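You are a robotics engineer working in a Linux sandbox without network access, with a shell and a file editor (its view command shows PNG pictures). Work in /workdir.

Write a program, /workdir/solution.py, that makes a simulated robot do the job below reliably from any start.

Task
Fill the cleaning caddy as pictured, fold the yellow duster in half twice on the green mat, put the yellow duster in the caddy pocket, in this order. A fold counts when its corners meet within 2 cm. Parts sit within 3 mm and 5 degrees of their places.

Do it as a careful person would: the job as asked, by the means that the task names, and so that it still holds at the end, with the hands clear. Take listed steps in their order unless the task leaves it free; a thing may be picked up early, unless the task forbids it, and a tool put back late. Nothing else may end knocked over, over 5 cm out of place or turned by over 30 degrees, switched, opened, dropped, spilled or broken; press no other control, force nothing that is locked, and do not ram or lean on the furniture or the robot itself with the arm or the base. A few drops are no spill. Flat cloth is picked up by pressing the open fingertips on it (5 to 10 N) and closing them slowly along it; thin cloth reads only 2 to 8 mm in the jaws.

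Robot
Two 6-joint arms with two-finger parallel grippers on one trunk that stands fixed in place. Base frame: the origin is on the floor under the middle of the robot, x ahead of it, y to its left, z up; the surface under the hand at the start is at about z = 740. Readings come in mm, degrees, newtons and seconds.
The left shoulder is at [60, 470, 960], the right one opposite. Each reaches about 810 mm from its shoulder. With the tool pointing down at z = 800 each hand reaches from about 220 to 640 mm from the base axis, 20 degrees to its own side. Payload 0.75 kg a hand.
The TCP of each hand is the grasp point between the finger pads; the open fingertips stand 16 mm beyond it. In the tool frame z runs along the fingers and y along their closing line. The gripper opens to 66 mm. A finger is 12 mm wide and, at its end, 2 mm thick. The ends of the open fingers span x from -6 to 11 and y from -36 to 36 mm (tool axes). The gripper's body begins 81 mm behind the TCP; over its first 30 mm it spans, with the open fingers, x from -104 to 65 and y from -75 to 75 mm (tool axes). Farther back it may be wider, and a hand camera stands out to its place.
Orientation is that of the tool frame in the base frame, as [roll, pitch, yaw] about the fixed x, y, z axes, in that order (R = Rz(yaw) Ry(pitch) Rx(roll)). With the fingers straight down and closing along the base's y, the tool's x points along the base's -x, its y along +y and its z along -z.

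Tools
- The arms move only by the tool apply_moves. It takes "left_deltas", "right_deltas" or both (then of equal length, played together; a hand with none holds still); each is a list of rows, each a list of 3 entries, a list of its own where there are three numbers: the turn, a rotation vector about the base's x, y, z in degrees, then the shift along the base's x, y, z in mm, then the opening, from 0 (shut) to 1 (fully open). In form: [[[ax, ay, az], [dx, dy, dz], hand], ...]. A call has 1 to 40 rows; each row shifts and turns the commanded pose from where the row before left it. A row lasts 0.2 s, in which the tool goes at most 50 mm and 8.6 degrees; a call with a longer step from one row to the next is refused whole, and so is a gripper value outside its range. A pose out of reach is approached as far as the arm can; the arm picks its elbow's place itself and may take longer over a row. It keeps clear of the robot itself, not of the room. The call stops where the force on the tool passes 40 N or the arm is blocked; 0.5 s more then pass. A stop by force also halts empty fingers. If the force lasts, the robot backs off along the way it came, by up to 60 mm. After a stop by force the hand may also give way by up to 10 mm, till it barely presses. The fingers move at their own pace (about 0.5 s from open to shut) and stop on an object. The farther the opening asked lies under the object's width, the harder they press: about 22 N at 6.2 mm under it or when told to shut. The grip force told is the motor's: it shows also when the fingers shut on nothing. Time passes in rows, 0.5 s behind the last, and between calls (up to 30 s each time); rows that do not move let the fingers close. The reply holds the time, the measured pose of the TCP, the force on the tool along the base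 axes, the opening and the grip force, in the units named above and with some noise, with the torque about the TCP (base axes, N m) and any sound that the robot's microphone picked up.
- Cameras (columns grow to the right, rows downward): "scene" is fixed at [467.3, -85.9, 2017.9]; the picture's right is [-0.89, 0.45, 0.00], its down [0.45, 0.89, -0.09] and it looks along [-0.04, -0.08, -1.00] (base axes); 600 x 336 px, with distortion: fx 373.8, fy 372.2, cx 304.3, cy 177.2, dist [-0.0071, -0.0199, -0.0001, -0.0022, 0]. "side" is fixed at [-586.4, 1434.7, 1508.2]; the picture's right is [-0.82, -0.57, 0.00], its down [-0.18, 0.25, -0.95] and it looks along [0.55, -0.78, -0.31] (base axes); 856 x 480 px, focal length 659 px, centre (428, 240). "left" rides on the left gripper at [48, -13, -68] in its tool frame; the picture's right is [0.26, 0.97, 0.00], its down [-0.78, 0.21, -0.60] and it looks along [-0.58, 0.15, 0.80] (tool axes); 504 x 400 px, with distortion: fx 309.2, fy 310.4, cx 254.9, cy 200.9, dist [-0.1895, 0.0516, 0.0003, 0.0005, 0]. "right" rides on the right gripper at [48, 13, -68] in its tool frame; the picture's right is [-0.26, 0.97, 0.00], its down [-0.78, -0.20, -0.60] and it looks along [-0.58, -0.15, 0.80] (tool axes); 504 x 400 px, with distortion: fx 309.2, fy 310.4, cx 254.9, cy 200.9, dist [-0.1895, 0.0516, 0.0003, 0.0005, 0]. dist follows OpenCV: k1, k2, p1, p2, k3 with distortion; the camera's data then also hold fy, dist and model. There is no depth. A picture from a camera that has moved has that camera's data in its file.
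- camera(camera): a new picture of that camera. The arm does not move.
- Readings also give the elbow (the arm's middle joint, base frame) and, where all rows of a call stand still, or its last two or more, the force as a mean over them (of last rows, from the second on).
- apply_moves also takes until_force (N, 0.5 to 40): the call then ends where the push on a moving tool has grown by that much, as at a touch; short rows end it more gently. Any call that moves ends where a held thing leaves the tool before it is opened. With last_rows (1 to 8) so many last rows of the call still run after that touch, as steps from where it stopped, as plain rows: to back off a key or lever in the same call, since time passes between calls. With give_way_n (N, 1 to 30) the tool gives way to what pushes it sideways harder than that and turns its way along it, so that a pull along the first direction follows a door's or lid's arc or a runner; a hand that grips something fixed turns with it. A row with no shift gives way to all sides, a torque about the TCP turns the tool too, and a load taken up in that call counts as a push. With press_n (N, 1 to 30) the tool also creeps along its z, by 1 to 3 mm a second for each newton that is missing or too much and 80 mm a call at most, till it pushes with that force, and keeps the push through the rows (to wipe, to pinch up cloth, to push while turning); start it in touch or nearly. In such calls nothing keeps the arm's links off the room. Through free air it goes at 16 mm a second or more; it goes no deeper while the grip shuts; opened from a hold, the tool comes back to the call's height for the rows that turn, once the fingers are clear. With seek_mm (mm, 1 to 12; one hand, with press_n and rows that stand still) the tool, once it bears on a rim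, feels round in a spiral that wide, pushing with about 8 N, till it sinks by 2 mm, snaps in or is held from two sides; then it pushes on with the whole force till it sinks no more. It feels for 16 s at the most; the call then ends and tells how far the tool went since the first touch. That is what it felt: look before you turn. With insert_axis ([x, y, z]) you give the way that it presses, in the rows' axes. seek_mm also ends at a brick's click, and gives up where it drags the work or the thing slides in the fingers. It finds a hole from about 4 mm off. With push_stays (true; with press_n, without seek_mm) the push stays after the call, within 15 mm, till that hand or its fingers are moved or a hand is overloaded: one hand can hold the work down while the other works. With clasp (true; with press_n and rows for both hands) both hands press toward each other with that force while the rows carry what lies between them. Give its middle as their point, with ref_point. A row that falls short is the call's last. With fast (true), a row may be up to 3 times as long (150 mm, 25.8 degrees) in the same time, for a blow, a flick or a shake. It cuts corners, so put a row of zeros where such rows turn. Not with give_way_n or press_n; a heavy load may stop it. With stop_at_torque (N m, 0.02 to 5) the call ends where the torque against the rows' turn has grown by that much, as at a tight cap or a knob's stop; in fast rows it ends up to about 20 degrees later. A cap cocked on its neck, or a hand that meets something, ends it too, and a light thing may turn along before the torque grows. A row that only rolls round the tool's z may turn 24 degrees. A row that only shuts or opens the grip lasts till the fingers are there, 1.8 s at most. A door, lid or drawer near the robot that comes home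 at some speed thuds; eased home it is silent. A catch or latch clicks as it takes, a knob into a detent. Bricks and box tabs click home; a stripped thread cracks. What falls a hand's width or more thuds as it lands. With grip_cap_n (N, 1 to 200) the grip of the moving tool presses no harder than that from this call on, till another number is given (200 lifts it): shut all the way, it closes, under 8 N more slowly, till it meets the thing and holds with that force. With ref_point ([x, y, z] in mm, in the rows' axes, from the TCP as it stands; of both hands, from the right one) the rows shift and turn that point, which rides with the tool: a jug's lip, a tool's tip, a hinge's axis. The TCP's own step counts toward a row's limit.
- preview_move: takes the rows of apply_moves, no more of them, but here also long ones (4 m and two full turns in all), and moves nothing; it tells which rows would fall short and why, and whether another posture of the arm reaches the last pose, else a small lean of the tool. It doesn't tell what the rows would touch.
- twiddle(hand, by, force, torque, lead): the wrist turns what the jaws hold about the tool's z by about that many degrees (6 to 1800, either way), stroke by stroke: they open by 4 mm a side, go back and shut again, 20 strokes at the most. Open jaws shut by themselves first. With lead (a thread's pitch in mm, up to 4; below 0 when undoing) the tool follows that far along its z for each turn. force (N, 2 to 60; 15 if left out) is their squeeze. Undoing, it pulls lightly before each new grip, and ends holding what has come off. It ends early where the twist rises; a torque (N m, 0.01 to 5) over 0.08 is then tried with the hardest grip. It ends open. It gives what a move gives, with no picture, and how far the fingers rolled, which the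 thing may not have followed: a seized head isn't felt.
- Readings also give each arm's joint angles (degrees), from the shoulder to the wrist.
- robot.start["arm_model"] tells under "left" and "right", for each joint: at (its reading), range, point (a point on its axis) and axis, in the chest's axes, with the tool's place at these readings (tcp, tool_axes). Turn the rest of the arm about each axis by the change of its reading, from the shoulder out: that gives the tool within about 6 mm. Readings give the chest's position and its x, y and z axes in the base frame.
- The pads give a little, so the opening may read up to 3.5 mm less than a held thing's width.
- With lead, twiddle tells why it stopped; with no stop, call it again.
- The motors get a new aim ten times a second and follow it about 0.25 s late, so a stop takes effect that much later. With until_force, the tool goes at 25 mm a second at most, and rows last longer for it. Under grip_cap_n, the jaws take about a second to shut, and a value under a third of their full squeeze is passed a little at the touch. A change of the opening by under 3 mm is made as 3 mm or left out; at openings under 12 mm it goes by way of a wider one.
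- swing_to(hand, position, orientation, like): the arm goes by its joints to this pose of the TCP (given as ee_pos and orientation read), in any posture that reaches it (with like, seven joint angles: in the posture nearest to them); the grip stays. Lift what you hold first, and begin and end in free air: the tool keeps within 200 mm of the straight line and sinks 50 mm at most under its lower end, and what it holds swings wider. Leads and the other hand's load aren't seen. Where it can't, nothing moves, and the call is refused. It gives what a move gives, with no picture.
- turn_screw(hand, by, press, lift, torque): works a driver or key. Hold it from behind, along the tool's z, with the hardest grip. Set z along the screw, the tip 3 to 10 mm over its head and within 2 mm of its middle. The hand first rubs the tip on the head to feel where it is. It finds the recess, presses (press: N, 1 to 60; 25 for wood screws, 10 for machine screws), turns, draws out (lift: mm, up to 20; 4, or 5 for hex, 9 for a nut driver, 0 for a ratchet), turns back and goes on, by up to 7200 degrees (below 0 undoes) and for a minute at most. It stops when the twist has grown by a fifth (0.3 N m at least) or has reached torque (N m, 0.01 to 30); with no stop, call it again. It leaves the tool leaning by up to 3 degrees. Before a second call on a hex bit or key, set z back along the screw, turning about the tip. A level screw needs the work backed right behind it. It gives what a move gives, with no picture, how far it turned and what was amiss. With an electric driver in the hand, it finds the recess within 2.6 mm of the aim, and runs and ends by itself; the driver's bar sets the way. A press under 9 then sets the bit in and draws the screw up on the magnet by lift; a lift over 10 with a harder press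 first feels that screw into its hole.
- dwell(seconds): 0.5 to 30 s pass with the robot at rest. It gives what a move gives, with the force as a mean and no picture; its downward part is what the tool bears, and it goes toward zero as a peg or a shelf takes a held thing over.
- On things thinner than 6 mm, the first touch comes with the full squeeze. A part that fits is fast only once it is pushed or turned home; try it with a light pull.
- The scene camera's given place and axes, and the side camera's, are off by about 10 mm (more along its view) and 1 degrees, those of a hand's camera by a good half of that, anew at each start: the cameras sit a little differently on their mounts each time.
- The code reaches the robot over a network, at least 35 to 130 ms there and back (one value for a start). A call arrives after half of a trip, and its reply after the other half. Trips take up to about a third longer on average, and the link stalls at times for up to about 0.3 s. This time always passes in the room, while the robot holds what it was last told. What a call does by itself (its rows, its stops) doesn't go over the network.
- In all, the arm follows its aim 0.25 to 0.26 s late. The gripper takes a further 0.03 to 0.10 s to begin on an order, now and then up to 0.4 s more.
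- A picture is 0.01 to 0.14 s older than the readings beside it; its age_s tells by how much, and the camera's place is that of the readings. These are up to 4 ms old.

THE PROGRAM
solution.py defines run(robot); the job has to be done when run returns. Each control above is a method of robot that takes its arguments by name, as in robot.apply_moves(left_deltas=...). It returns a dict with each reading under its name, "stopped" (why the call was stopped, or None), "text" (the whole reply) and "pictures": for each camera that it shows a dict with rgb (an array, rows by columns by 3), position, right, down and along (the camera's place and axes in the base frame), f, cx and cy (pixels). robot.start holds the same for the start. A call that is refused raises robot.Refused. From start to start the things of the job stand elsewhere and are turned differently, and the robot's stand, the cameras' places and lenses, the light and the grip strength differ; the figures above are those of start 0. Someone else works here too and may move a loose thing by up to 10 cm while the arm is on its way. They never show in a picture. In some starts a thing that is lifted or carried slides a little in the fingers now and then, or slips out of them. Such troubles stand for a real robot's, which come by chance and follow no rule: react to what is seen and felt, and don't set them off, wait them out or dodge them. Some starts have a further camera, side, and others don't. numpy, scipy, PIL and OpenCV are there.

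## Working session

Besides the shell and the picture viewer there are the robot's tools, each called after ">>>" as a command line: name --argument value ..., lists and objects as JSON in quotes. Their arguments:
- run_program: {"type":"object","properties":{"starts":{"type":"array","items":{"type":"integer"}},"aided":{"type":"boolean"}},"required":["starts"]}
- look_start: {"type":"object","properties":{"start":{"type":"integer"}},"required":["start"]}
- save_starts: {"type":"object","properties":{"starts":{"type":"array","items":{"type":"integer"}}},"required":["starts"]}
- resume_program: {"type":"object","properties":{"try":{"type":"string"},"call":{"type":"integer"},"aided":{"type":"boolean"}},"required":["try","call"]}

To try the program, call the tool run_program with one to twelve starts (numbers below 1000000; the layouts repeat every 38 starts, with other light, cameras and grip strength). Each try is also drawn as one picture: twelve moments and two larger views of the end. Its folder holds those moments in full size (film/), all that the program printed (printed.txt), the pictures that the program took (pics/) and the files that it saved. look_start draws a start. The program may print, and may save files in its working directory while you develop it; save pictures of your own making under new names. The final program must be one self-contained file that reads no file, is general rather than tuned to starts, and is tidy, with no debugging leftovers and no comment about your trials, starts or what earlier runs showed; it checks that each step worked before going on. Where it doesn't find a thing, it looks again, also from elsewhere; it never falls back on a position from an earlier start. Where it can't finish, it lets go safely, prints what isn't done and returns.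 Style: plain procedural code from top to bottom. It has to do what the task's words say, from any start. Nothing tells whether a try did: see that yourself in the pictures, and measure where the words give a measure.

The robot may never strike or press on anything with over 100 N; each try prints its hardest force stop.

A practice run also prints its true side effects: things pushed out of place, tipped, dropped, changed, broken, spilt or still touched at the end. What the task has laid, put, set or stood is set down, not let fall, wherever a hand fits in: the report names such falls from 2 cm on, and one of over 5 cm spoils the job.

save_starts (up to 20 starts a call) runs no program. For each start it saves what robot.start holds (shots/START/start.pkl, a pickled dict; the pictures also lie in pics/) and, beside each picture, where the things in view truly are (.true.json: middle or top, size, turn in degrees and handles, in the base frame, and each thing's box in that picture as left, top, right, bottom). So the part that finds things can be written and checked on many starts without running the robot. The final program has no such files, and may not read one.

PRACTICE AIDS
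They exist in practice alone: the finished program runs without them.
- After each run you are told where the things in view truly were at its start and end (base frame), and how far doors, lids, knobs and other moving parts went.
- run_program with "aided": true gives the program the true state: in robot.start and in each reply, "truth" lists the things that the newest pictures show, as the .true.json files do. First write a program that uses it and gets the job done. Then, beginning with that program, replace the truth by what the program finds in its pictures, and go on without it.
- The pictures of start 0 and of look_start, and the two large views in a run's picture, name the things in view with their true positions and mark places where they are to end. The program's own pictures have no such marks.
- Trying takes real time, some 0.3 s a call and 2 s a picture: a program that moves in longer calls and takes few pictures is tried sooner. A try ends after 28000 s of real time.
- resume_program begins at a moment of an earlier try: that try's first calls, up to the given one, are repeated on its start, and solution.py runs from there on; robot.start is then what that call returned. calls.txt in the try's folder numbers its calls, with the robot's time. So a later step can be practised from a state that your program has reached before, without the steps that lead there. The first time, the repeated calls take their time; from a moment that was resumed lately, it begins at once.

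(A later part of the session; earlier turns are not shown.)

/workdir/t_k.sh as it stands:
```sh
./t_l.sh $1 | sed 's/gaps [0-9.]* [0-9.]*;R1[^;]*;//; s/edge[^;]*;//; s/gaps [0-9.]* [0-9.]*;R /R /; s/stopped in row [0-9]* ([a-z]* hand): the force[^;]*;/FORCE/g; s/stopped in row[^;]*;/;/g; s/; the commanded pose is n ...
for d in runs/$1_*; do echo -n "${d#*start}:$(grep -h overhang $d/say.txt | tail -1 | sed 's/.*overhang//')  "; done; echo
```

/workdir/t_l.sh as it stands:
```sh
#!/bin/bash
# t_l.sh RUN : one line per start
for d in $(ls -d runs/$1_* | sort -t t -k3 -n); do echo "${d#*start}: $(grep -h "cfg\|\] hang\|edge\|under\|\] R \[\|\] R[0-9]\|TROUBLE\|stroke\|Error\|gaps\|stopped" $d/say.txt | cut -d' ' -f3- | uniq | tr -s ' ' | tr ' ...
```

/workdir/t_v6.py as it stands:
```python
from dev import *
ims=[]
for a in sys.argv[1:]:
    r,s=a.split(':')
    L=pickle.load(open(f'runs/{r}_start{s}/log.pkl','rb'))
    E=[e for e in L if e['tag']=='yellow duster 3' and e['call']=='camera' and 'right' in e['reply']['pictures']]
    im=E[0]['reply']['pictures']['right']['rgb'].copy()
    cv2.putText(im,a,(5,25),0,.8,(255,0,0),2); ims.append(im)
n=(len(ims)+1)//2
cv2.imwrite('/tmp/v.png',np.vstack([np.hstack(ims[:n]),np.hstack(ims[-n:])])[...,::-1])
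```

>>> run_program --starts '[168,0,162,3,170,5,175,2,9,11,22,16]' --aided true

```text
start 168: the program ran to its end; ended at 222 s after 74 calls; force stops 0; side effects: none; picture: runs/062_start168/film.png
truly, at the start (base frame, mm): cleaning caddy middle [643.0, -500.0, 753.0], turned 93.0 degrees; contact spray can middle [596.0, 102.0, 792.0], turned -62.0 degrees; key polish bottle middle [652.0, 298.0, 788.0], turned 128.0 degrees; swab tube middle [688.0, 204.0, 782.0], turned -22.0 degrees; key brush middle [485.0, 140.0, 786.0], turned -177.0 degrees; head cleaner bottle middle [680.0, 138.0, 775.0], turned 133.0 degrees; fader grease pot middle [395.0, 326.0, 763.0], turned 31.0 degrees; dust blower middle [574.0, 210.0, 794.0], turned -172.0 degrees; cleaning cassette box middle [422.0, 219.0, 773.0], turned -88.0 degrees; screen wipes pack middle [417.0, 117.0, 770.0], turned 65.0 degrees; yellow duster middle [511.0, -136.0, 743.0], its own corners [[354.0, -2.0, 743.0], [376.0, -282.0, 744.0], [659.0, -265.0, 743.0], [637.0, 15.0, 743.0]], 100% lying open; green mat top [510.0, -135.0, 742.0], turned -90.0 degrees; caddy pocket top [716.0, -496.0, 746.0], turned 93.0 degrees; yellow patch plug middle [393.0, 584.0, 745.0], turned -177.0 degrees; yellow patch plug middle [437.0, 584.0, 745.0], turned -176.0 degrees; modular synth middle [540.0, 755.0, 772.0], turned -90.0 degrees
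truly, at the end (base frame, mm): cleaning caddy middle [643.0, -500.0, 753.0], turned 93.0 degrees; contact spray can middle [596.0, 102.0, 792.0], turned -62.0 degrees; key polish bottle middle [652.0, 298.0, 788.0], turned 128.0 degrees; swab tube middle [688.0, 204.0, 782.0], turned -22.0 degrees; key brush middle [485.0, 140.0, 786.0], turned -177.0 degrees; head cleaner bottle middle [680.0, 138.0, 775.0], turned 133.0 degrees; fader grease pot middle [395.0, 326.0, 763.0], turned 31.0 degrees; dust blower middle [574.0, 210.0, 794.0], turned -172.0 degrees; cleaning cassette box middle [422.0, 219.0, 773.0], turned -88.0 degrees; screen wipes pack middle [417.0, 117.0, 770.0], turned 65.0 degrees; yellow duster middle [467.0, -113.0, 756.0], its own corners [[401.0, -86.0, 743.0], [394.0, -90.0, 744.0], [395.0, -88.0, 743.0], [401.0, -84.0, 746.0]], 19% lying open; green mat top [510.0, -135.0, 742.0], turned -90.0 degrees; caddy pocket top [716.0, -496.0, 746.0], turned 93.0 degrees; yellow patch plug middle [393.0, 584.0, 745.0], turned -177.0 degrees; caddy leaflet middle [789.0, -143.0, 873.0], turned -89.0 degrees; yellow patch plug middle [437.0, 584.0, 745.0], turned -176.0 degrees
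Mishap: the duster's lowest layer was not caught
Mishap: the duster's lowest layer was not caught
Mishap: the duster's lowest layer was not caught

start 0: the program ran to its end; ended at 189 s after 53 calls; force stops 0; side effects: none; picture: runs/062_start0/film.png
truly, at the start (base frame, mm): cleaning caddy middle [496.0, -529.0, 753.0], turned -92.0 degrees; contact spray can middle [306.0, 272.0, 792.0], turned -56.0 degrees; key polish bottle middle [548.0, 134.0, 788.0], turned 142.0 degrees; swab tube middle [579.0, 216.0, 782.0], turned -48.0 degrees; key brush middle [475.0, 73.0, 786.0], turned -59.0 degrees; head cleaner bottle middle [617.0, 140.0, 775.0], turned -5.0 degrees; fader grease pot middle [309.0, 60.0, 763.0], turned -157.0 degrees; dust blower middle [489.0, 254.0, 794.0], turned -165.0 degrees; cleaning cassette box middle [459.0, 160.0, 773.0], turned -109.0 degrees; screen wipes pack middle [415.0, 66.0, 770.0], turned -98.0 degrees; yellow duster middle [414.0, -217.0, 743.0], its own corners [[252.0, -90.0, 743.0], [285.0, -369.0, 744.0], [567.0, -340.0, 743.0], [534.0, -61.0, 743.0]], 100% lying open; green mat top [410.0, -185.0, 742.0], turned -90.0 degrees; caddy pocket top [423.0, -527.0, 746.0], turned -92.0 degrees; modular synth middle [440.0, 705.0, 772.0], turned -90.0 degrees; yellow patch plug middle [337.0, 534.0, 745.0], turned -176.0 degrees; yellow patch plug middle [293.0, 534.0, 745.0], turned -177.0 degrees
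truly, at the end (base frame, mm): cleaning caddy middle [496.0, -529.0, 753.0], turned -92.0 degrees; contact spray can middle [306.0, 272.0, 792.0], turned -56.0 degrees; key polish bottle middle [548.0, 134.0, 788.0], turned 142.0 degrees; swab tube middle [579.0, 216.0, 782.0], turned -48.0 degrees; key brush middle [475.0, 73.0, 786.0], turned -59.0 degrees; head cleaner bottle middle [617.0, 140.0, 775.0], turned -5.0 degrees; fader grease pot middle [309.0, 60.0, 763.0], turned -157.0 degrees; dust blower middle [489.0, 254.0, 794.0], turned -165.0 degrees; cleaning cassette box middle [459.0, 160.0, 773.0], turned -109.0 degrees; screen wipes pack middle [421.0, 87.0, 765.0], turned -102.0 degrees; yellow duster middle [428.0, -528.0, 753.0], its own corners [[368.0, -463.0, 748.0], [361.0, -463.0, 757.0], [358.0, -463.0, 757.0], [362.0, -468.0, 753.0]], 27% lying open; green mat top [410.0, -185.0, 742.0], turned -90.0 degrees; caddy pocket top [423.0, -527.0, 746.0], turned -92.0 degrees; yellow patch plug middle [293.0, 534.0, 745.0], turned -177.0 degrees; yellow patch plug middle [337.0, 534.0, 745.0], turned -176.0 degrees; modular synth middle [440.0, 705.0, 772.0], turned -90.0 degrees

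start 162: the program ran to its end; ended at 169 s after 52 calls; force stops 0; side effects: none; picture: runs/062_start162/film.png
truly, at the start (base frame, mm): cleaning caddy middle [443.0, -311.0, 753.0], turned -96.0 degrees; contact spray can middle [368.0, 250.0, 792.0], turned 6.0 degrees; key polish bottle middle [639.0, 492.0, 788.0], turned -37.0 degrees; swab tube middle [292.0, 253.0, 782.0], turned 145.0 degrees; key brush middle [758.0, 355.0, 786.0], turned -107.0 degrees; head cleaner bottle middle [435.0, 260.0, 775.0], turned 7.0 degrees; fader grease pot middle [651.0, 317.0, 763.0], turned -16.0 degrees; dust blower middle [539.0, 456.0, 794.0], turned 82.0 degrees; cleaning cassette box middle [513.0, 307.0, 773.0], turned -86.0 degrees; screen wipes pack middle [394.0, 375.0, 770.0], turned -65.0 degrees; yellow duster middle [479.0, 5.0, 743.0], its own corners [[324.0, 141.0, 743.0], [342.0, -139.0, 744.0], [625.0, -126.0, 743.0], [607.0, 154.0, 743.0]], 100% lying open; green mat top [460.0, 15.0, 742.0], turned -90.0 degrees; caddy pocket top [370.0, -304.0, 746.0], turned -96.0 degrees; yellow patch plug middle [343.0, 734.0, 745.0], turned -177.0 degrees; yellow patch plug middle [387.0, 734.0, 745.0], turned -176.0 degrees; yellow patch lead middle [365.0, 637.0, 742.0]
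truly, at the end (base frame, mm): cleaning caddy middle [443.0, -311.0, 753.0], turned -96.0 degrees; contact spray can middle [368.0, 250.0, 792.0], turned 6.0 degrees; key polish bottle middle [639.0, 492.0, 788.0], turned -37.0 degrees; swab tube middle [292.0, 253.0, 782.0], turned 145.0 degrees; key brush middle [758.0, 355.0, 786.0], turned -107.0 degrees; head cleaner bottle middle [435.0, 260.0, 775.0], turned 7.0 degrees; fader grease pot middle [651.0, 317.0, 763.0], turned -16.0 degrees; dust blower middle [539.0, 456.0, 794.0], turned 82.0 degrees; cleaning cassette box middle [513.0, 307.0, 773.0], turned -86.0 degrees; screen wipes pack middle [394.0, 375.0, 770.0], turned -65.0 degrees; yellow duster middle [384.0, -312.0, 754.0], its own corners [[356.0, -218.0, 747.0], [326.0, -242.0, 747.0], [347.0, -237.0, 747.0], [318.0, -268.0, 747.0]], 28% lying open; green mat top [460.0, 15.0, 742.0], turned -90.0 degrees; caddy pocket top [370.0, -304.0, 746.0], turned -96.0 degrees; yellow patch lead middle [365.0, 637.0, 742.0]; yellow patch plug middle [343.0, 734.0, 745.0], turned -177.0 degrees; yellow patch plug middle [387.0, 734.0, 745.0], turned -176.0 degrees

start 3: the program ran to its end; ended at 175 s after 56 calls; force stops 0; side effects: none; picture: runs/062_start3/film.png
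truly, at the start (base frame, mm): cleaning caddy middle [471.0, -455.0, 753.0], turned 103.0 degrees; contact spray can middle [559.0, 207.0, 792.0], turned -19.0 degrees; key polish bottle middle [347.0, 202.0, 788.0], turned 78.0 degrees; swab tube middle [651.0, 319.0, 782.0], turned 174.0 degrees; key brush middle [601.0, 141.0, 786.0], turned 38.0 degrees; head cleaner bottle middle [280.0, 218.0, 775.0], turned 117.0 degrees; fader grease pot middle [336.0, 336.0, 763.0], turned -179.0 degrees; dust blower middle [642.0, 230.0, 794.0], turned -72.0 degrees; cleaning cassette box middle [528.0, 308.0, 773.0], turned -57.0 degrees; screen wipes pack middle [411.0, 190.0, 770.0], turned -113.0 degrees; yellow duster middle [470.0, -66.0, 743.0], its own corners [[320.0, 75.0, 743.0], [328.0, -206.0, 744.0], [612.0, -202.0, 743.0], [603.0, 79.0, 743.0]], 100% lying open; green mat top [460.0, -85.0, 742.0], turned -90.0 degrees; caddy pocket top [543.0, -438.0, 746.0], turned 103.0 degrees; modular synth middle [490.0, 805.0, 772.0], turned -90.0 degrees; yellow patch plug middle [387.0, 634.0, 745.0], turned -176.0 degrees; yellow patch plug middle [343.0, 634.0, 745.0], turned -177.0 degrees
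truly, at the end (base frame, mm): cleaning caddy middle [471.0, -455.0, 753.0], turned 103.0 degrees; contact spray can middle [559.0, 207.0, 792.0], turned -19.0 degrees; key polish bottle middle [347.0, 202.0, 788.0], turned 78.0 degrees; swab tube middle [651.0, 319.0, 782.0], turned 174.0 degrees; key brush middle [601.0, 141.0, 786.0], turned 38.0 degrees; head cleaner bottle middle [280.0, 218.0, 775.0], turned 117.0 degrees; fader grease pot middle [336.0, 336.0, 763.0], turned -179.0 degrees; dust blower middle [642.0, 230.0, 794.0], turned -72.0 degrees; cleaning cassette box middle [528.0, 308.0, 773.0], turned -57.0 degrees; screen wipes pack middle [411.0, 190.0, 770.0], turned -113.0 degrees; yellow duster middle [548.0, -441.0, 754.0], its own corners [[476.0, -389.0, 747.0], [469.0, -396.0, 754.0], [465.0, -390.0, 750.0], [469.0, -391.0, 748.0]], 26% lying open; green mat top [460.0, -85.0, 742.0], turned -90.0 degrees; caddy pocket top [543.0, -438.0, 746.0], turned 103.0 degrees; yellow patch plug middle [343.0, 634.0, 745.0], turned -177.0 degrees; yellow patch plug middle [387.0, 634.0, 745.0], turned -176.0 degrees; yellow patch lead middle [365.0, 537.0, 742.0]

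start 170: the program ran to its end; ended at 170 s after 49 calls; force stops 0; side effects: none; picture: runs/062_start170/film.png
truly, at the start (base frame, mm): cleaning caddy middle [494.0, -403.0, 754.0], turned -173.0 degrees; contact spray can middle [699.0, 207.0, 792.0], turned -84.0 degrees; key polish bottle middle [694.0, 271.0, 788.0], turned -34.0 degrees; swab tube middle [631.0, 362.0, 782.0], turned -159.0 degrees; key brush middle [514.0, 349.0, 786.0], turned -107.0 degrees; head cleaner bottle middle [459.0, 350.0, 775.0], turned -42.0 degrees; fader grease pot middle [371.0, 222.0, 763.0], turned 136.0 degrees; dust blower middle [486.0, 217.0, 794.0], turned -28.0 degrees; cleaning cassette box middle [312.0, 327.0, 773.0], turned -48.0 degrees; screen wipes pack middle [600.0, 292.0, 770.0], turned 99.0 degrees; yellow duster middle [461.0, -36.0, 743.0], its own corners [[304.0, 98.0, 743.0], [326.0, -182.0, 744.0], [609.0, -165.0, 743.0], [587.0, 115.0, 743.0]], 100% lying open; green mat top [460.0, -35.0, 742.0], turned -90.0 degrees; caddy pocket top [485.0, -330.0, 747.0], turned -173.0 degrees; caddy leaflet middle [745.0, -44.0, 873.0], turned -91.0 degrees; orange patch lead middle [455.0, 512.0, 742.0]; purple patch lead middle [545.0, 512.0, 742.0]
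truly, at the end (base frame, mm): cleaning caddy middle [494.0, -403.0, 754.0], turned -173.0 degrees; contact spray can middle [699.0, 207.0, 792.0], turned -84.0 degrees; key polish bottle middle [694.0, 271.0, 788.0], turned -34.0 degrees; swab tube middle [631.0, 362.0, 782.0], turned -159.0 degrees; key brush middle [514.0, 349.0, 786.0], turned -107.0 degrees; head cleaner bottle middle [459.0, 350.0, 775.0], turned -42.0 degrees; fader grease pot middle [371.0, 222.0, 763.0], turned 136.0 degrees; dust blower middle [486.0, 217.0, 794.0], turned -28.0 degrees; cleaning cassette box middle [312.0, 327.0, 773.0], turned -48.0 degrees; screen wipes pack middle [600.0, 292.0, 770.0], turned 99.0 degrees; yellow duster middle [490.0, -329.0, 753.0], its own corners [[427.0, -268.0, 749.0], [420.0, -273.0, 753.0], [414.0, -272.0, 750.0], [418.0, -277.0, 749.0]], 26% lying open; green mat top [460.0, -35.0, 742.0], turned -90.0 degrees; caddy pocket top [485.0, -330.0, 747.0], turned -173.0 degrees; yellow patch plug middle [343.0, 684.0, 745.0], turned -177.0 degrees; yellow patch lead middle [365.0, 587.0, 742.0]; yellow patch plug middle [387.0, 684.0, 745.0], turned -176.0 degrees

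start 5: the program ran to its end; ended at 209 s after 66 calls; force stops 1, the hardest at 40 N; side effects: none; picture: runs/062_start5/film.png
truly, at the start (base frame, mm): cleaning caddy middle [557.0, -436.0, 753.0], turned 106.0 degrees; contact spray can middle [420.0, 198.0, 792.0], turned -100.0 degrees; key polish bottle middle [664.0, 300.0, 788.0], turned -170.0 degrees; swab tube middle [479.0, 371.0, 782.0], turned -168.0 degrees; key brush middle [462.0, 289.0, 786.0], turned 35.0 degrees; head cleaner bottle middle [560.0, 368.0, 775.0], turned 59.0 degrees; fader grease pot middle [559.0, 217.0, 763.0], turned 11.0 degrees; dust blower middle [349.0, 382.0, 794.0], turned 43.0 degrees; cleaning cassette box middle [419.0, 324.0, 773.0], turned -88.0 degrees; screen wipes pack middle [295.0, 180.0, 771.0], turned 116.0 degrees; yellow duster middle [448.0, -49.0, 743.0], its own corners [[299.0, 94.0, 743.0], [305.0, -187.0, 744.0], [588.0, -187.0, 743.0], [583.0, 94.0, 743.0]], 100% lying open; green mat top [460.0, -35.0, 742.0], turned -90.0 degrees; caddy pocket top [628.0, -416.0, 746.0], turned 106.0 degrees; caddy leaflet middle [744.0, -35.0, 873.0], turned -90.0 degrees
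truly, at the end (base frame, mm): cleaning caddy middle [557.0, -436.0, 753.0], turned 106.0 degrees; contact spray can middle [420.0, 198.0, 792.0], turned -100.0 degrees; key polish bottle middle [664.0, 300.0, 788.0], turned -170.0 degrees; swab tube middle [479.0, 371.0, 782.0], turned -168.0 degrees; key brush middle [462.0, 289.0, 786.0], turned 35.0 degrees; head cleaner bottle middle [560.0, 368.0, 775.0], turned 59.0 degrees; fader grease pot middle [559.0, 217.0, 763.0], turned 11.0 degrees; dust blower middle [349.0, 382.0, 794.0], turned 43.0 degrees; cleaning cassette box middle [419.0, 324.0, 773.0], turned -88.0 degrees; screen wipes pack middle [295.0, 180.0, 771.0], turned 116.0 degrees; yellow duster middle [397.0, -132.0, 756.0], its own corners [[342.0, -86.0, 743.0], [341.0, -82.0, 757.0], [334.0, -83.0, 743.0], [343.0, -98.0, 743.0]], 20% lying open; green mat top [460.0, -35.0, 742.0], turned -90.0 degrees; caddy pocket top [628.0, -416.0, 746.0], turned 106.0 degrees; yellow patch lead middle [365.0, 587.0, 742.0]; orange patch plug middle [433.0, 609.0, 745.0], turned -177.0 degrees; orange patch plug middle [477.0, 609.0, 745.0], turned -176.0 degrees
Mishap: the duster's lowest layer was not caught
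Mishap: stopped in row 11 (right hand): the force on the tool passed its limit at 40 N (the readings are from after the stop); the commanded pose is now the measured one
Mishap: the duster's lowest layer was not caught

start 175: the program ran to its end; ended at 181 s after 53 calls; force stops 0; side effects: none; picture: runs/062_start175/film.png
truly, at the start (base frame, mm): cleaning caddy middle [445.0, -397.0, 753.0], turned -88.0 degrees; contact spray can middle [428.0, 225.0, 792.0], turned -55.0 degrees; key polish bottle middle [324.0, 210.0, 788.0], turned 58.0 degrees; swab tube middle [487.0, 259.0, 782.0], turned 95.0 degrees; key brush middle [703.0, 208.0, 786.0], turned 179.0 degrees; head cleaner bottle middle [582.0, 425.0, 775.0], turned -60.0 degrees; fader grease pot middle [584.0, 343.0, 763.0], turned -160.0 degrees; dust blower middle [583.0, 219.0, 794.0], turned -102.0 degrees; cleaning cassette box middle [376.0, 317.0, 773.0], turned -55.0 degrees; screen wipes pack middle [254.0, 311.0, 770.0], turned -109.0 degrees; yellow duster middle [406.0, -12.0, 743.0], its own corners [[254.0, 127.0, 743.0], [266.0, -154.0, 744.0], [550.0, -146.0, 743.0], [537.0, 135.0, 743.0]], 100% lying open; green mat top [410.0, -35.0, 742.0], turned -90.0 degrees; caddy pocket top [371.0, -400.0, 746.0], turned -88.0 degrees; caddy leaflet middle [694.0, -47.0, 873.0], turned -91.0 degrees; orange patch lead middle [405.0, 512.0, 742.0]
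truly, at the end (base frame, mm): cleaning caddy middle [445.0, -397.0, 753.0], turned -88.0 degrees; contact spray can middle [428.0, 225.0, 792.0], turned -55.0 degrees; key polish bottle middle [324.0, 210.0, 788.0], turned 58.0 degrees; swab tube middle [487.0, 259.0, 782.0], turned 95.0 degrees; key brush middle [703.0, 208.0, 786.0], turned 179.0 degrees; head cleaner bottle middle [582.0, 425.0, 775.0], turned -60.0 degrees; fader grease pot middle [584.0, 343.0, 763.0], turned -160.0 degrees; dust blower middle [583.0, 219.0, 794.0], turned -102.0 degrees; cleaning cassette box middle [376.0, 317.0, 773.0], turned -55.0 degrees; screen wipes pack middle [254.0, 311.0, 770.0], turned -109.0 degrees; yellow duster middle [378.0, -394.0, 752.0], its own corners [[319.0, -325.0, 747.0], [308.0, -337.0, 752.0], [304.0, -331.0, 748.0], [311.0, -338.0, 747.0]], 26% lying open; green mat top [410.0, -35.0, 742.0], turned -90.0 degrees; caddy pocket top [371.0, -400.0, 746.0], turned -88.0 degrees; yellow patch lead middle [315.0, 587.0, 742.0]; orange patch plug middle [383.0, 609.0, 745.0], turned -177.0 degrees; orange patch lead middle [405.0, 512.0, 742.0]

start 2: the program ran to its end; ended at 168 s after 45 calls; force stops 0; side effects: none; picture: runs/062_start2/film.png
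truly, at the start (base frame, mm): cleaning caddy middle [476.0, -413.0, 753.0], turned 97.0 degrees; contact spray can middle [777.0, 230.0, 792.0], turned 134.0 degrees; key polish bottle middle [531.0, 404.0, 788.0], turned -45.0 degrees; swab tube middle [747.0, 389.0, 782.0], turned 0.0 degrees; key brush middle [536.0, 268.0, 786.0], turned 174.0 degrees; head cleaner bottle middle [593.0, 230.0, 775.0], turned -6.0 degrees; fader grease pot middle [611.0, 324.0, 763.0], turned 71.0 degrees; dust blower middle [357.0, 399.0, 794.0], turned 70.0 degrees; cleaning cassette box middle [460.0, 236.0, 773.0], turned -110.0 degrees; screen wipes pack middle [439.0, 324.0, 770.0], turned 158.0 degrees; yellow duster middle [511.0, -36.0, 743.0], its own corners [[354.0, 98.0, 743.0], [376.0, -182.0, 744.0], [659.0, -165.0, 743.0], [637.0, 115.0, 743.0]], 100% lying open; green mat top [510.0, -35.0, 742.0], turned -90.0 degrees; caddy pocket top [548.0, -403.0, 746.0], turned 97.0 degrees; yellow patch plug middle [393.0, 684.0, 745.0], turned -177.0 degrees; yellow patch plug middle [437.0, 684.0, 745.0], turned -176.0 degrees; yellow patch lead middle [415.0, 587.0, 742.0]
truly, at the end (base frame, mm): cleaning caddy middle [476.0, -413.0, 753.0], turned 97.0 degrees; contact spray can middle [777.0, 230.0, 792.0], turned 134.0 degrees; key polish bottle middle [531.0, 404.0, 788.0], turned -45.0 degrees; swab tube middle [747.0, 389.0, 782.0], turned 0.0 degrees; key brush middle [536.0, 268.0, 786.0], turned 174.0 degrees; head cleaner bottle middle [593.0, 230.0, 775.0], turned -6.0 degrees; fader grease pot middle [611.0, 324.0, 763.0], turned 71.0 degrees; dust blower middle [357.0, 399.0, 794.0], turned 70.0 degrees; cleaning cassette box middle [460.0, 236.0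, 773.0], turned -110.0 degrees; screen wipes pack middle [439.0, 324.0, 770.0], turned 158.0 degrees; yellow duster middle [558.0, -400.0, 753.0], its own corners [[495.0, -341.0, 747.0], [484.0, -348.0, 754.0], [480.0, -347.0, 748.0], [484.0, -346.0, 747.0]], 26% lying open; green mat top [510.0, -35.0, 742.0], turned -90.0 degrees; caddy pocket top [548.0, -403.0, 746.0], turned 97.0 degrees; yellow patch plug middle [393.0, 684.0, 745.0], turned -177.0 degrees; yellow patch lead middle [415.0, 587.0, 742.0]; yellow patch plug middle [437.0, 684.0, 745.0], turned -176.0 degrees

start 9: the program ran to its end; ended at 178 s after 54 calls; force stops 0; side effects: none; picture: runs/062_start9/film.png
truly, at the start (base frame, mm): cleaning caddy middle [548.0, -442.0, 753.0], turned 100.0 degrees; contact spray can middle [321.0, 179.0, 792.0], turned 97.0 degrees; key polish bottle middle [556.0, 334.0, 788.0], turned 69.0 degrees; swab tube middle [721.0, 346.0, 782.0], turned -73.0 degrees; key brush middle [720.0, 283.0, 786.0], turned -155.0 degrees; head cleaner bottle middle [601.0, 258.0, 775.0], turned 149.0 degrees; fader grease pot middle [306.0, 303.0, 763.0], turned 7.0 degrees; dust blower middle [519.0, 171.0, 794.0], turned -111.0 degrees; cleaning cassette box middle [453.0, 266.0, 773.0], turned -44.0 degrees; screen wipes pack middle [298.0, 122.0, 771.0], turned -138.0 degrees; yellow duster middle [438.0, -76.0, 743.0], its own corners [[281.0, 58.0, 743.0], [303.0, -223.0, 744.0], [587.0, -204.0, 743.0], [564.0, 76.0, 743.0]], 100% lying open; green mat top [460.0, -85.0, 742.0], turned -90.0 degrees; caddy pocket top [621.0, -429.0, 746.0], turned 100.0 degrees; yellow patch plug middle [343.0, 634.0, 745.0], turned -177.0 degrees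; yellow patch plug middle [387.0, 634.0, 745.0], turned -176.0 degrees; modular synth middle [490.0, 805.0, 772.0], turned -90.0 degrees
truly, at the end (base frame, mm): cleaning caddy middle [548.0, -442.0, 753.0], turned 100.0 degrees; contact spray can middle [321.0, 179.0, 792.0], turned 97.0 degrees; key polish bottle middle [556.0, 334.0, 788.0], turned 69.0 degrees; swab tube middle [721.0, 346.0, 782.0], turned -73.0 degrees; key brush middle [720.0, 283.0, 786.0], turned -155.0 degrees; head cleaner bottle middle [601.0, 258.0, 775.0], turned 149.0 degrees; fader grease pot middle [306.0, 303.0, 763.0], turned 7.0 degrees; dust blower middle [519.0, 171.0, 794.0], turned -111.0 degrees; cleaning cassette box middle [453.0, 266.0, 773.0], turned -44.0 degrees; screen wipes pack middle [298.0, 122.0, 771.0], turned -138.0 degrees; yellow duster middle [618.0, -425.0, 753.0], its own corners [[540.0, -387.0, 747.0], [531.0, -400.0, 753.0], [527.0, -397.0, 749.0], [529.0, -396.0, 747.0]], 27% lying open; green mat top [460.0, -85.0, 742.0], turned -90.0 degrees; caddy pocket top [621.0, -429.0, 746.0], turned 100.0 degrees; yellow patch plug middle [343.0, 634.0, 745.0], turned -177.0 degrees; yellow patch plug middle [387.0, 634.0, 745.0], turned -176.0 degrees; yellow patch lead middle [365.0, 537.0, 742.0]

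start 11: the program ran to its end; ended at 173 s after 52 calls; force stops 0; side effects: none; picture: runs/062_start11/film.png
truly, at the start (base frame, mm): cleaning caddy middle [438.0, -427.0, 753.0], turned -3.0 degrees; contact spray can middle [575.0, 387.0, 792.0], turned -101.0 degrees; key polish bottle middle [476.0, 287.0, 788.0], turned 110.0 degrees; swab tube middle [619.0, 216.0, 782.0], turned -145.0 degrees; key brush middle [560.0, 328.0, 786.0], turned -116.0 degrees; head cleaner bottle middle [396.0, 212.0, 775.0], turned -54.0 degrees; fader grease pot middle [283.0, 360.0, 763.0], turned -173.0 degrees; dust blower middle [697.0, 273.0, 794.0], turned -20.0 degrees; cleaning cassette box middle [365.0, 361.0, 773.0], turned -58.0 degrees; screen wipes pack middle [332.0, 230.0, 770.0], turned 103.0 degrees; yellow duster middle [458.0, -14.0, 743.0], its own corners [[292.0, 108.0, 743.0], [334.0, -170.0, 744.0], [615.0, -132.0, 743.0], [573.0, 146.0, 743.0]], 100% lying open; green mat top [460.0, -35.0, 742.0], turned -90.0 degrees; caddy pocket top [434.0, -500.0, 746.0], turned -3.0 degrees
truly, at the end (base frame, mm): cleaning caddy middle [438.0, -427.0, 753.0], turned -3.0 degrees; contact spray can middle [575.0, 387.0, 792.0], turned -101.0 degrees; key polish bottle middle [476.0, 287.0, 788.0], turned 110.0 degrees; swab tube middle [619.0, 216.0, 782.0], turned -145.0 degrees; key brush middle [560.0, 328.0, 786.0], turned -116.0 degrees; head cleaner bottle middle [396.0, 212.0, 775.0], turned -54.0 degrees; fader grease pot middle [283.0, 360.0, 763.0], turned -173.0 degrees; dust blower middle [697.0, 273.0, 794.0], turned -20.0 degrees; cleaning cassette box middle [365.0, 361.0, 773.0], turned -58.0 degrees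; screen wipes pack middle [332.0, 230.0, 770.0], turned 103.0 degrees; yellow duster middle [437.0, -499.0, 752.0], its own corners [[385.0, -424.0, 747.0], [377.0, -428.0, 753.0], [373.0, -429.0, 748.0], [377.0, -434.0, 747.0]], 26% lying open; green mat top [460.0, -35.0, 742.0], turned -90.0 degrees; caddy pocket top [434.0, -500.0, 746.0], turned -3.0 degrees; yellow patch plug middle [343.0, 684.0, 745.0], turned -177.0 degrees; yellow patch lead middle [365.0, 587.0, 742.0]; yellow patch plug middle [387.0, 684.0, 745.0], turned -176.0 degrees

start 22: the program ran to its end; ended at 175 s after 51 calls; force stops 0; side effects: none; picture: runs/062_start22/film.png
truly, at the start (base frame, mm): cleaning caddy middle [495.0, -355.0, 753.0], turned -76.0 degrees; contact spray can middle [596.0, 337.0, 792.0], turned 48.0 degrees; key polish bottle middle [492.0, 408.0, 788.0], turned -14.0 degrees; swab tube middle [599.0, 433.0, 782.0], turned 35.0 degrees; key brush middle [703.0, 279.0, 786.0], turned 42.0 degrees; head cleaner bottle middle [428.0, 326.0, 775.0], turned -176.0 degrees; fader grease pot middle [308.0, 259.0, 763.0], turned -23.0 degrees; dust blower middle [685.0, 468.0, 794.0], turned 156.0 degrees; cleaning cassette box middle [297.0, 394.0, 773.0], turned -74.0 degrees; screen wipes pack middle [517.0, 243.0, 770.0], turned -168.0 degrees; yellow duster middle [448.0, 44.0, 743.0], its own corners [[297.0, 185.0, 743.0], [307.0, -96.0, 744.0], [590.0, -92.0, 743.0], [581.0, 189.0, 743.0]], 100% lying open; green mat top [460.0, 15.0, 742.0], turned -90.0 degrees; caddy pocket top [423.0, -374.0, 746.0], turned -76.0 degrees; yellow patch plug middle [343.0, 734.0, 745.0], turned -177.0 degrees; yellow patch plug middle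 [387.0, 734.0, 745.0], turned -176.0 degrees; yellow patch lead middle [365.0, 637.0, 742.0]
truly, at the end (base frame, mm): cleaning caddy middle [495.0, -355.0, 753.0], turned -76.0 degrees; contact spray can middle [596.0, 337.0, 792.0], turned 48.0 degrees; key polish bottle middle [492.0, 408.0, 788.0], turned -14.0 degrees; swab tube middle [599.0, 433.0, 782.0], turned 35.0 degrees; key brush middle [703.0, 279.0, 786.0], turned 42.0 degrees; head cleaner bottle middle [428.0, 326.0, 775.0], turned -176.0 degrees; fader grease pot middle [308.0, 259.0, 763.0], turned -23.0 degrees; dust blower middle [685.0, 468.0, 794.0], turned 156.0 degrees; cleaning cassette box middle [297.0, 394.0, 773.0], turned -74.0 degrees; screen wipes pack middle [517.0, 243.0, 770.0], turned -168.0 degrees; yellow duster middle [425.0, -365.0, 753.0], its own corners [[362.0, -296.0, 747.0], [341.0, -344.0, 750.0], [336.0, -334.0, 749.0], [344.0, -341.0, 747.0]], 27% lying open; green mat top [460.0, 15.0, 742.0], turned -90.0 degrees; caddy pocket top [423.0, -374.0, 746.0], turned -76.0 degrees; yellow patch lead middle [365.0, 637.0, 742.0]; yellow patch plug middle [343.0, 734.0, 745.0], turned -177.0 degrees; yellow patch plug middle [387.0, 734.0, 745.0], turned -176.0 degrees

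start 16: the program ran to its end; ended at 233 s after 76 calls; force stops 0; side effects: none; picture: runs/062_start16/film.png
truly, at the start (base frame, mm): cleaning caddy middle [643.0, -500.0, 753.0], turned 93.0 degrees; contact spray can middle [596.0, 102.0, 792.0], turned -62.0 degrees; key polish bottle middle [652.0, 298.0, 788.0], turned 128.0 degrees; swab tube middle [688.0, 204.0, 782.0], turned -22.0 degrees; key brush middle [485.0, 140.0, 786.0], turned -177.0 degrees; head cleaner bottle middle [680.0, 138.0, 775.0], turned 133.0 degrees; fader grease pot middle [395.0, 326.0, 763.0], turned 31.0 degrees; dust blower middle [574.0, 210.0, 794.0], turned -172.0 degrees; cleaning cassette box middle [422.0, 219.0, 773.0], turned -88.0 degrees; screen wipes pack middle [417.0, 117.0, 770.0], turned 65.0 degrees; yellow duster middle [511.0, -136.0, 743.0], its own corners [[354.0, -2.0, 743.0], [376.0, -282.0, 744.0], [659.0, -265.0, 743.0], [637.0, 15.0, 743.0]], 100% lying open; green mat top [510.0, -135.0, 742.0], turned -90.0 degrees; caddy pocket top [716.0, -496.0, 746.0], turned 93.0 degrees; yellow patch plug middle [393.0, 584.0, 745.0], turned -177.0 degrees; yellow patch plug middle [437.0, 584.0, 745.0], turned -176.0 degrees; modular synth middle [540.0, 755.0, 772.0], turned -90.0 degrees
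truly, at the end (base frame, mm): cleaning caddy middle [643.0, -500.0, 753.0], turned 93.0 degrees; contact spray can middle [596.0, 102.0, 792.0], turned -62.0 degrees; key polish bottle middle [652.0, 298.0, 788.0], turned 128.0 degrees; swab tube middle [688.0, 204.0, 782.0], turned -22.0 degrees; key brush middle [485.0, 140.0, 786.0], turned -177.0 degrees; head cleaner bottle middle [680.0, 138.0, 775.0], turned 133.0 degrees; fader grease pot middle [395.0, 326.0, 763.0], turned 31.0 degrees; dust blower middle [574.0, 210.0, 794.0], turned -172.0 degrees; cleaning cassette box middle [422.0, 219.0, 773.0], turned -88.0 degrees; screen wipes pack middle [417.0, 117.0, 770.0], turned 65.0 degrees; yellow duster middle [736.0, -504.0, 754.0], its own corners [[660.0, -561.0, 747.0], [667.0, -555.0, 756.0], [671.0, -563.0, 750.0], [662.0, -566.0, 748.0]], 26% lying open; green mat top [510.0, -135.0, 742.0], turned -90.0 degrees; caddy pocket top [716.0, -496.0, 746.0], turned 93.0 degrees; yellow patch plug middle [393.0, 584.0, 745.0], turned -177.0 degrees; yellow patch plug middle [437.0, 584.0, 745.0], turned -176.0 degrees; yellow patch lead middle [415.0, 487.0, 742.0]
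Mishap: the duster's lowest layer was not caught
Mishap: the duster's lowest layer was not caught
```

```bash
cd /workdir; ./t_k.sh 062; grep -h "MOVED" runs/062_start0/say.txt; python3 t_v6.py 062:168 062:5 062:16 062:162 062:22 062:170
```

```text
9: cfg 0;R [ 8 13 6] [-5 -3 -5] z749 max 13;gaps 4.2;under 0.45 [ 88. 124. 124. 115.];hang [ 4. 38. 35. 26.] 3.8;R3 [14 16 14] [-3 -3 -8] z753 max 17
22: cfg 0;R [ 8 12 7] [-4 1 -5] z749 max 13;gaps 4.5;under 0.29 [ 81. 122. 86. 86.];hang [11. 49. 11. 12.] 4.3;R3 [33 38 36] [-36 -27 -38] z750 max 52
162: cfg 0;R [ 5 10 2] [-4 1 -3] z749 max 11;gaps 8.0;under 0.42 [77. 96. 87. 83.];hang [-143. 23. 5. -14.] 7.4;R3 [28 5 25] [-56 -20 -29] z747 max 63
168: cfg 0;R [ 6 11 8] [-1 5 -2] z749 max 12;gaps 7.6;under 0.00 [ 1. 111. 66. 62.];TROUBLE the duster's lowest layer was not caught;R [ 8 13 8] [-4 -4 -5] z749 max 14;gaps 6.4;under 0.02 [80. 91. 84. 82.];TROUBLE the duster's lowest layer was not caught;R [4 5 8] [ 1 0 -3] z749 max 10;gaps 6.2;under 0.00 [82. 90. 81. 85.];TROUB
170: cfg 0;R [ 7 11 6] [-6 -1 -6] z750 max 11;gaps 3.9;under 0.65 [67. 76. 70. 72.];hang [-2. 9. 1. 1.] 3.9;R3 [10 13 7] [-8 -3 -4] z753 max 14
175: cfg 0;R [ 4 10 2] [-7 -1 -3] z749 max 10;gaps 7.3;under 0.51 [51. 95. 65. 64.];hang [-17. 21. -11. -7.] 6.9;R3 [ 9 15 12] [-13 -5 -11] z752 max 17
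0: cfg 1;R [ 5 10 4] [-9 -5 -6] z753 max 14;gaps 6.1;under 0.33 [ 72. 114. 110. 101.];hang [ 3. 42. 39. 28.] 4.6;R3 [ 6 10 7] [-5 0 0] z757 max 13
2: cfg 1;R [10 13 5] [-8 -5 -8] z749 max 14;gaps 4.4;under 0.44 [66. 94. 86. 85.];hang [-3. 18. 11. 10.] 4.2;R3 [12 16 12] [-3 -4 -5] z754 max 16
3: cfg 1;R [ 7 10 8] [-1 3 -7] z749 max 12;gaps 4.3;under 0.27 [ 90. 116. 104. 99.];hang [16. 41. 32. 25.] 4.1;R3 [ 7 11 8] [ 0 1 -5] z754 max 12
5: cfg 1;R [ 7 11 4] [-7 0 -2] z749 max 11;gaps 6.5;under 0.03 [68. 79. 75. 74.];TROUBLE the duster's lowest layer was not caught;R [ 6 5 -6] [-15 -4 0] z746 max 20;pinch stopped FORCE;TROUBLE FORCE;R [ 8 8 -3] [-23 -6 -7] z746 max 24;gaps 4.3;under 0.00 [72. 86. 74. 74.];TROUBLE the duster's lowest layer was not caught;
11: cfg 1;R [ 7 12 4] [-9 -5 -4] z749 max 14;gaps 3.4;under 0.13 [ 90. 104. 95. 93.];hang [15. 30. 20. 19.] 3.4;R3 [ 7 12 8] [-11 -6 -5] z753 max 13
16: cfg 1;R [ 7 12 7] [-5 -3 -4] z749 max 13;gaps 7.6;under 0.00 [70. 93. 87. 82.];TROUBLE the duster's lowest layer was not caught;R [11 12 4] [ -7 -14 -13] z749 max 18;gaps 3.4;under 0.00 [ 78. 103. 101. 96.];TROUBLE the duster's lowest layer was not caught;R [13 3 -4] [-13 -20 -15] z759 max 24;gaps 5.0;under 0.04 [ 84. 116. 1
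0: -11  11: -15  16: 353  162: 0  168: 374  170: -3  175: -15  2: -6  22: -10  3: -4  5: 319  9: -5  
[18 58s] !! MOVED screen wipes pack [415.0, 66.0, 770.0] [428.0, 78.0, 766.0] 90 during apply_moves yellow duster 1
[19 67s] !! MOVED screen wipes pack [428.0, 78.0, 766.0] [421.0, 87.0, 765.0] 90 during apply_moves yellow duster 1
```

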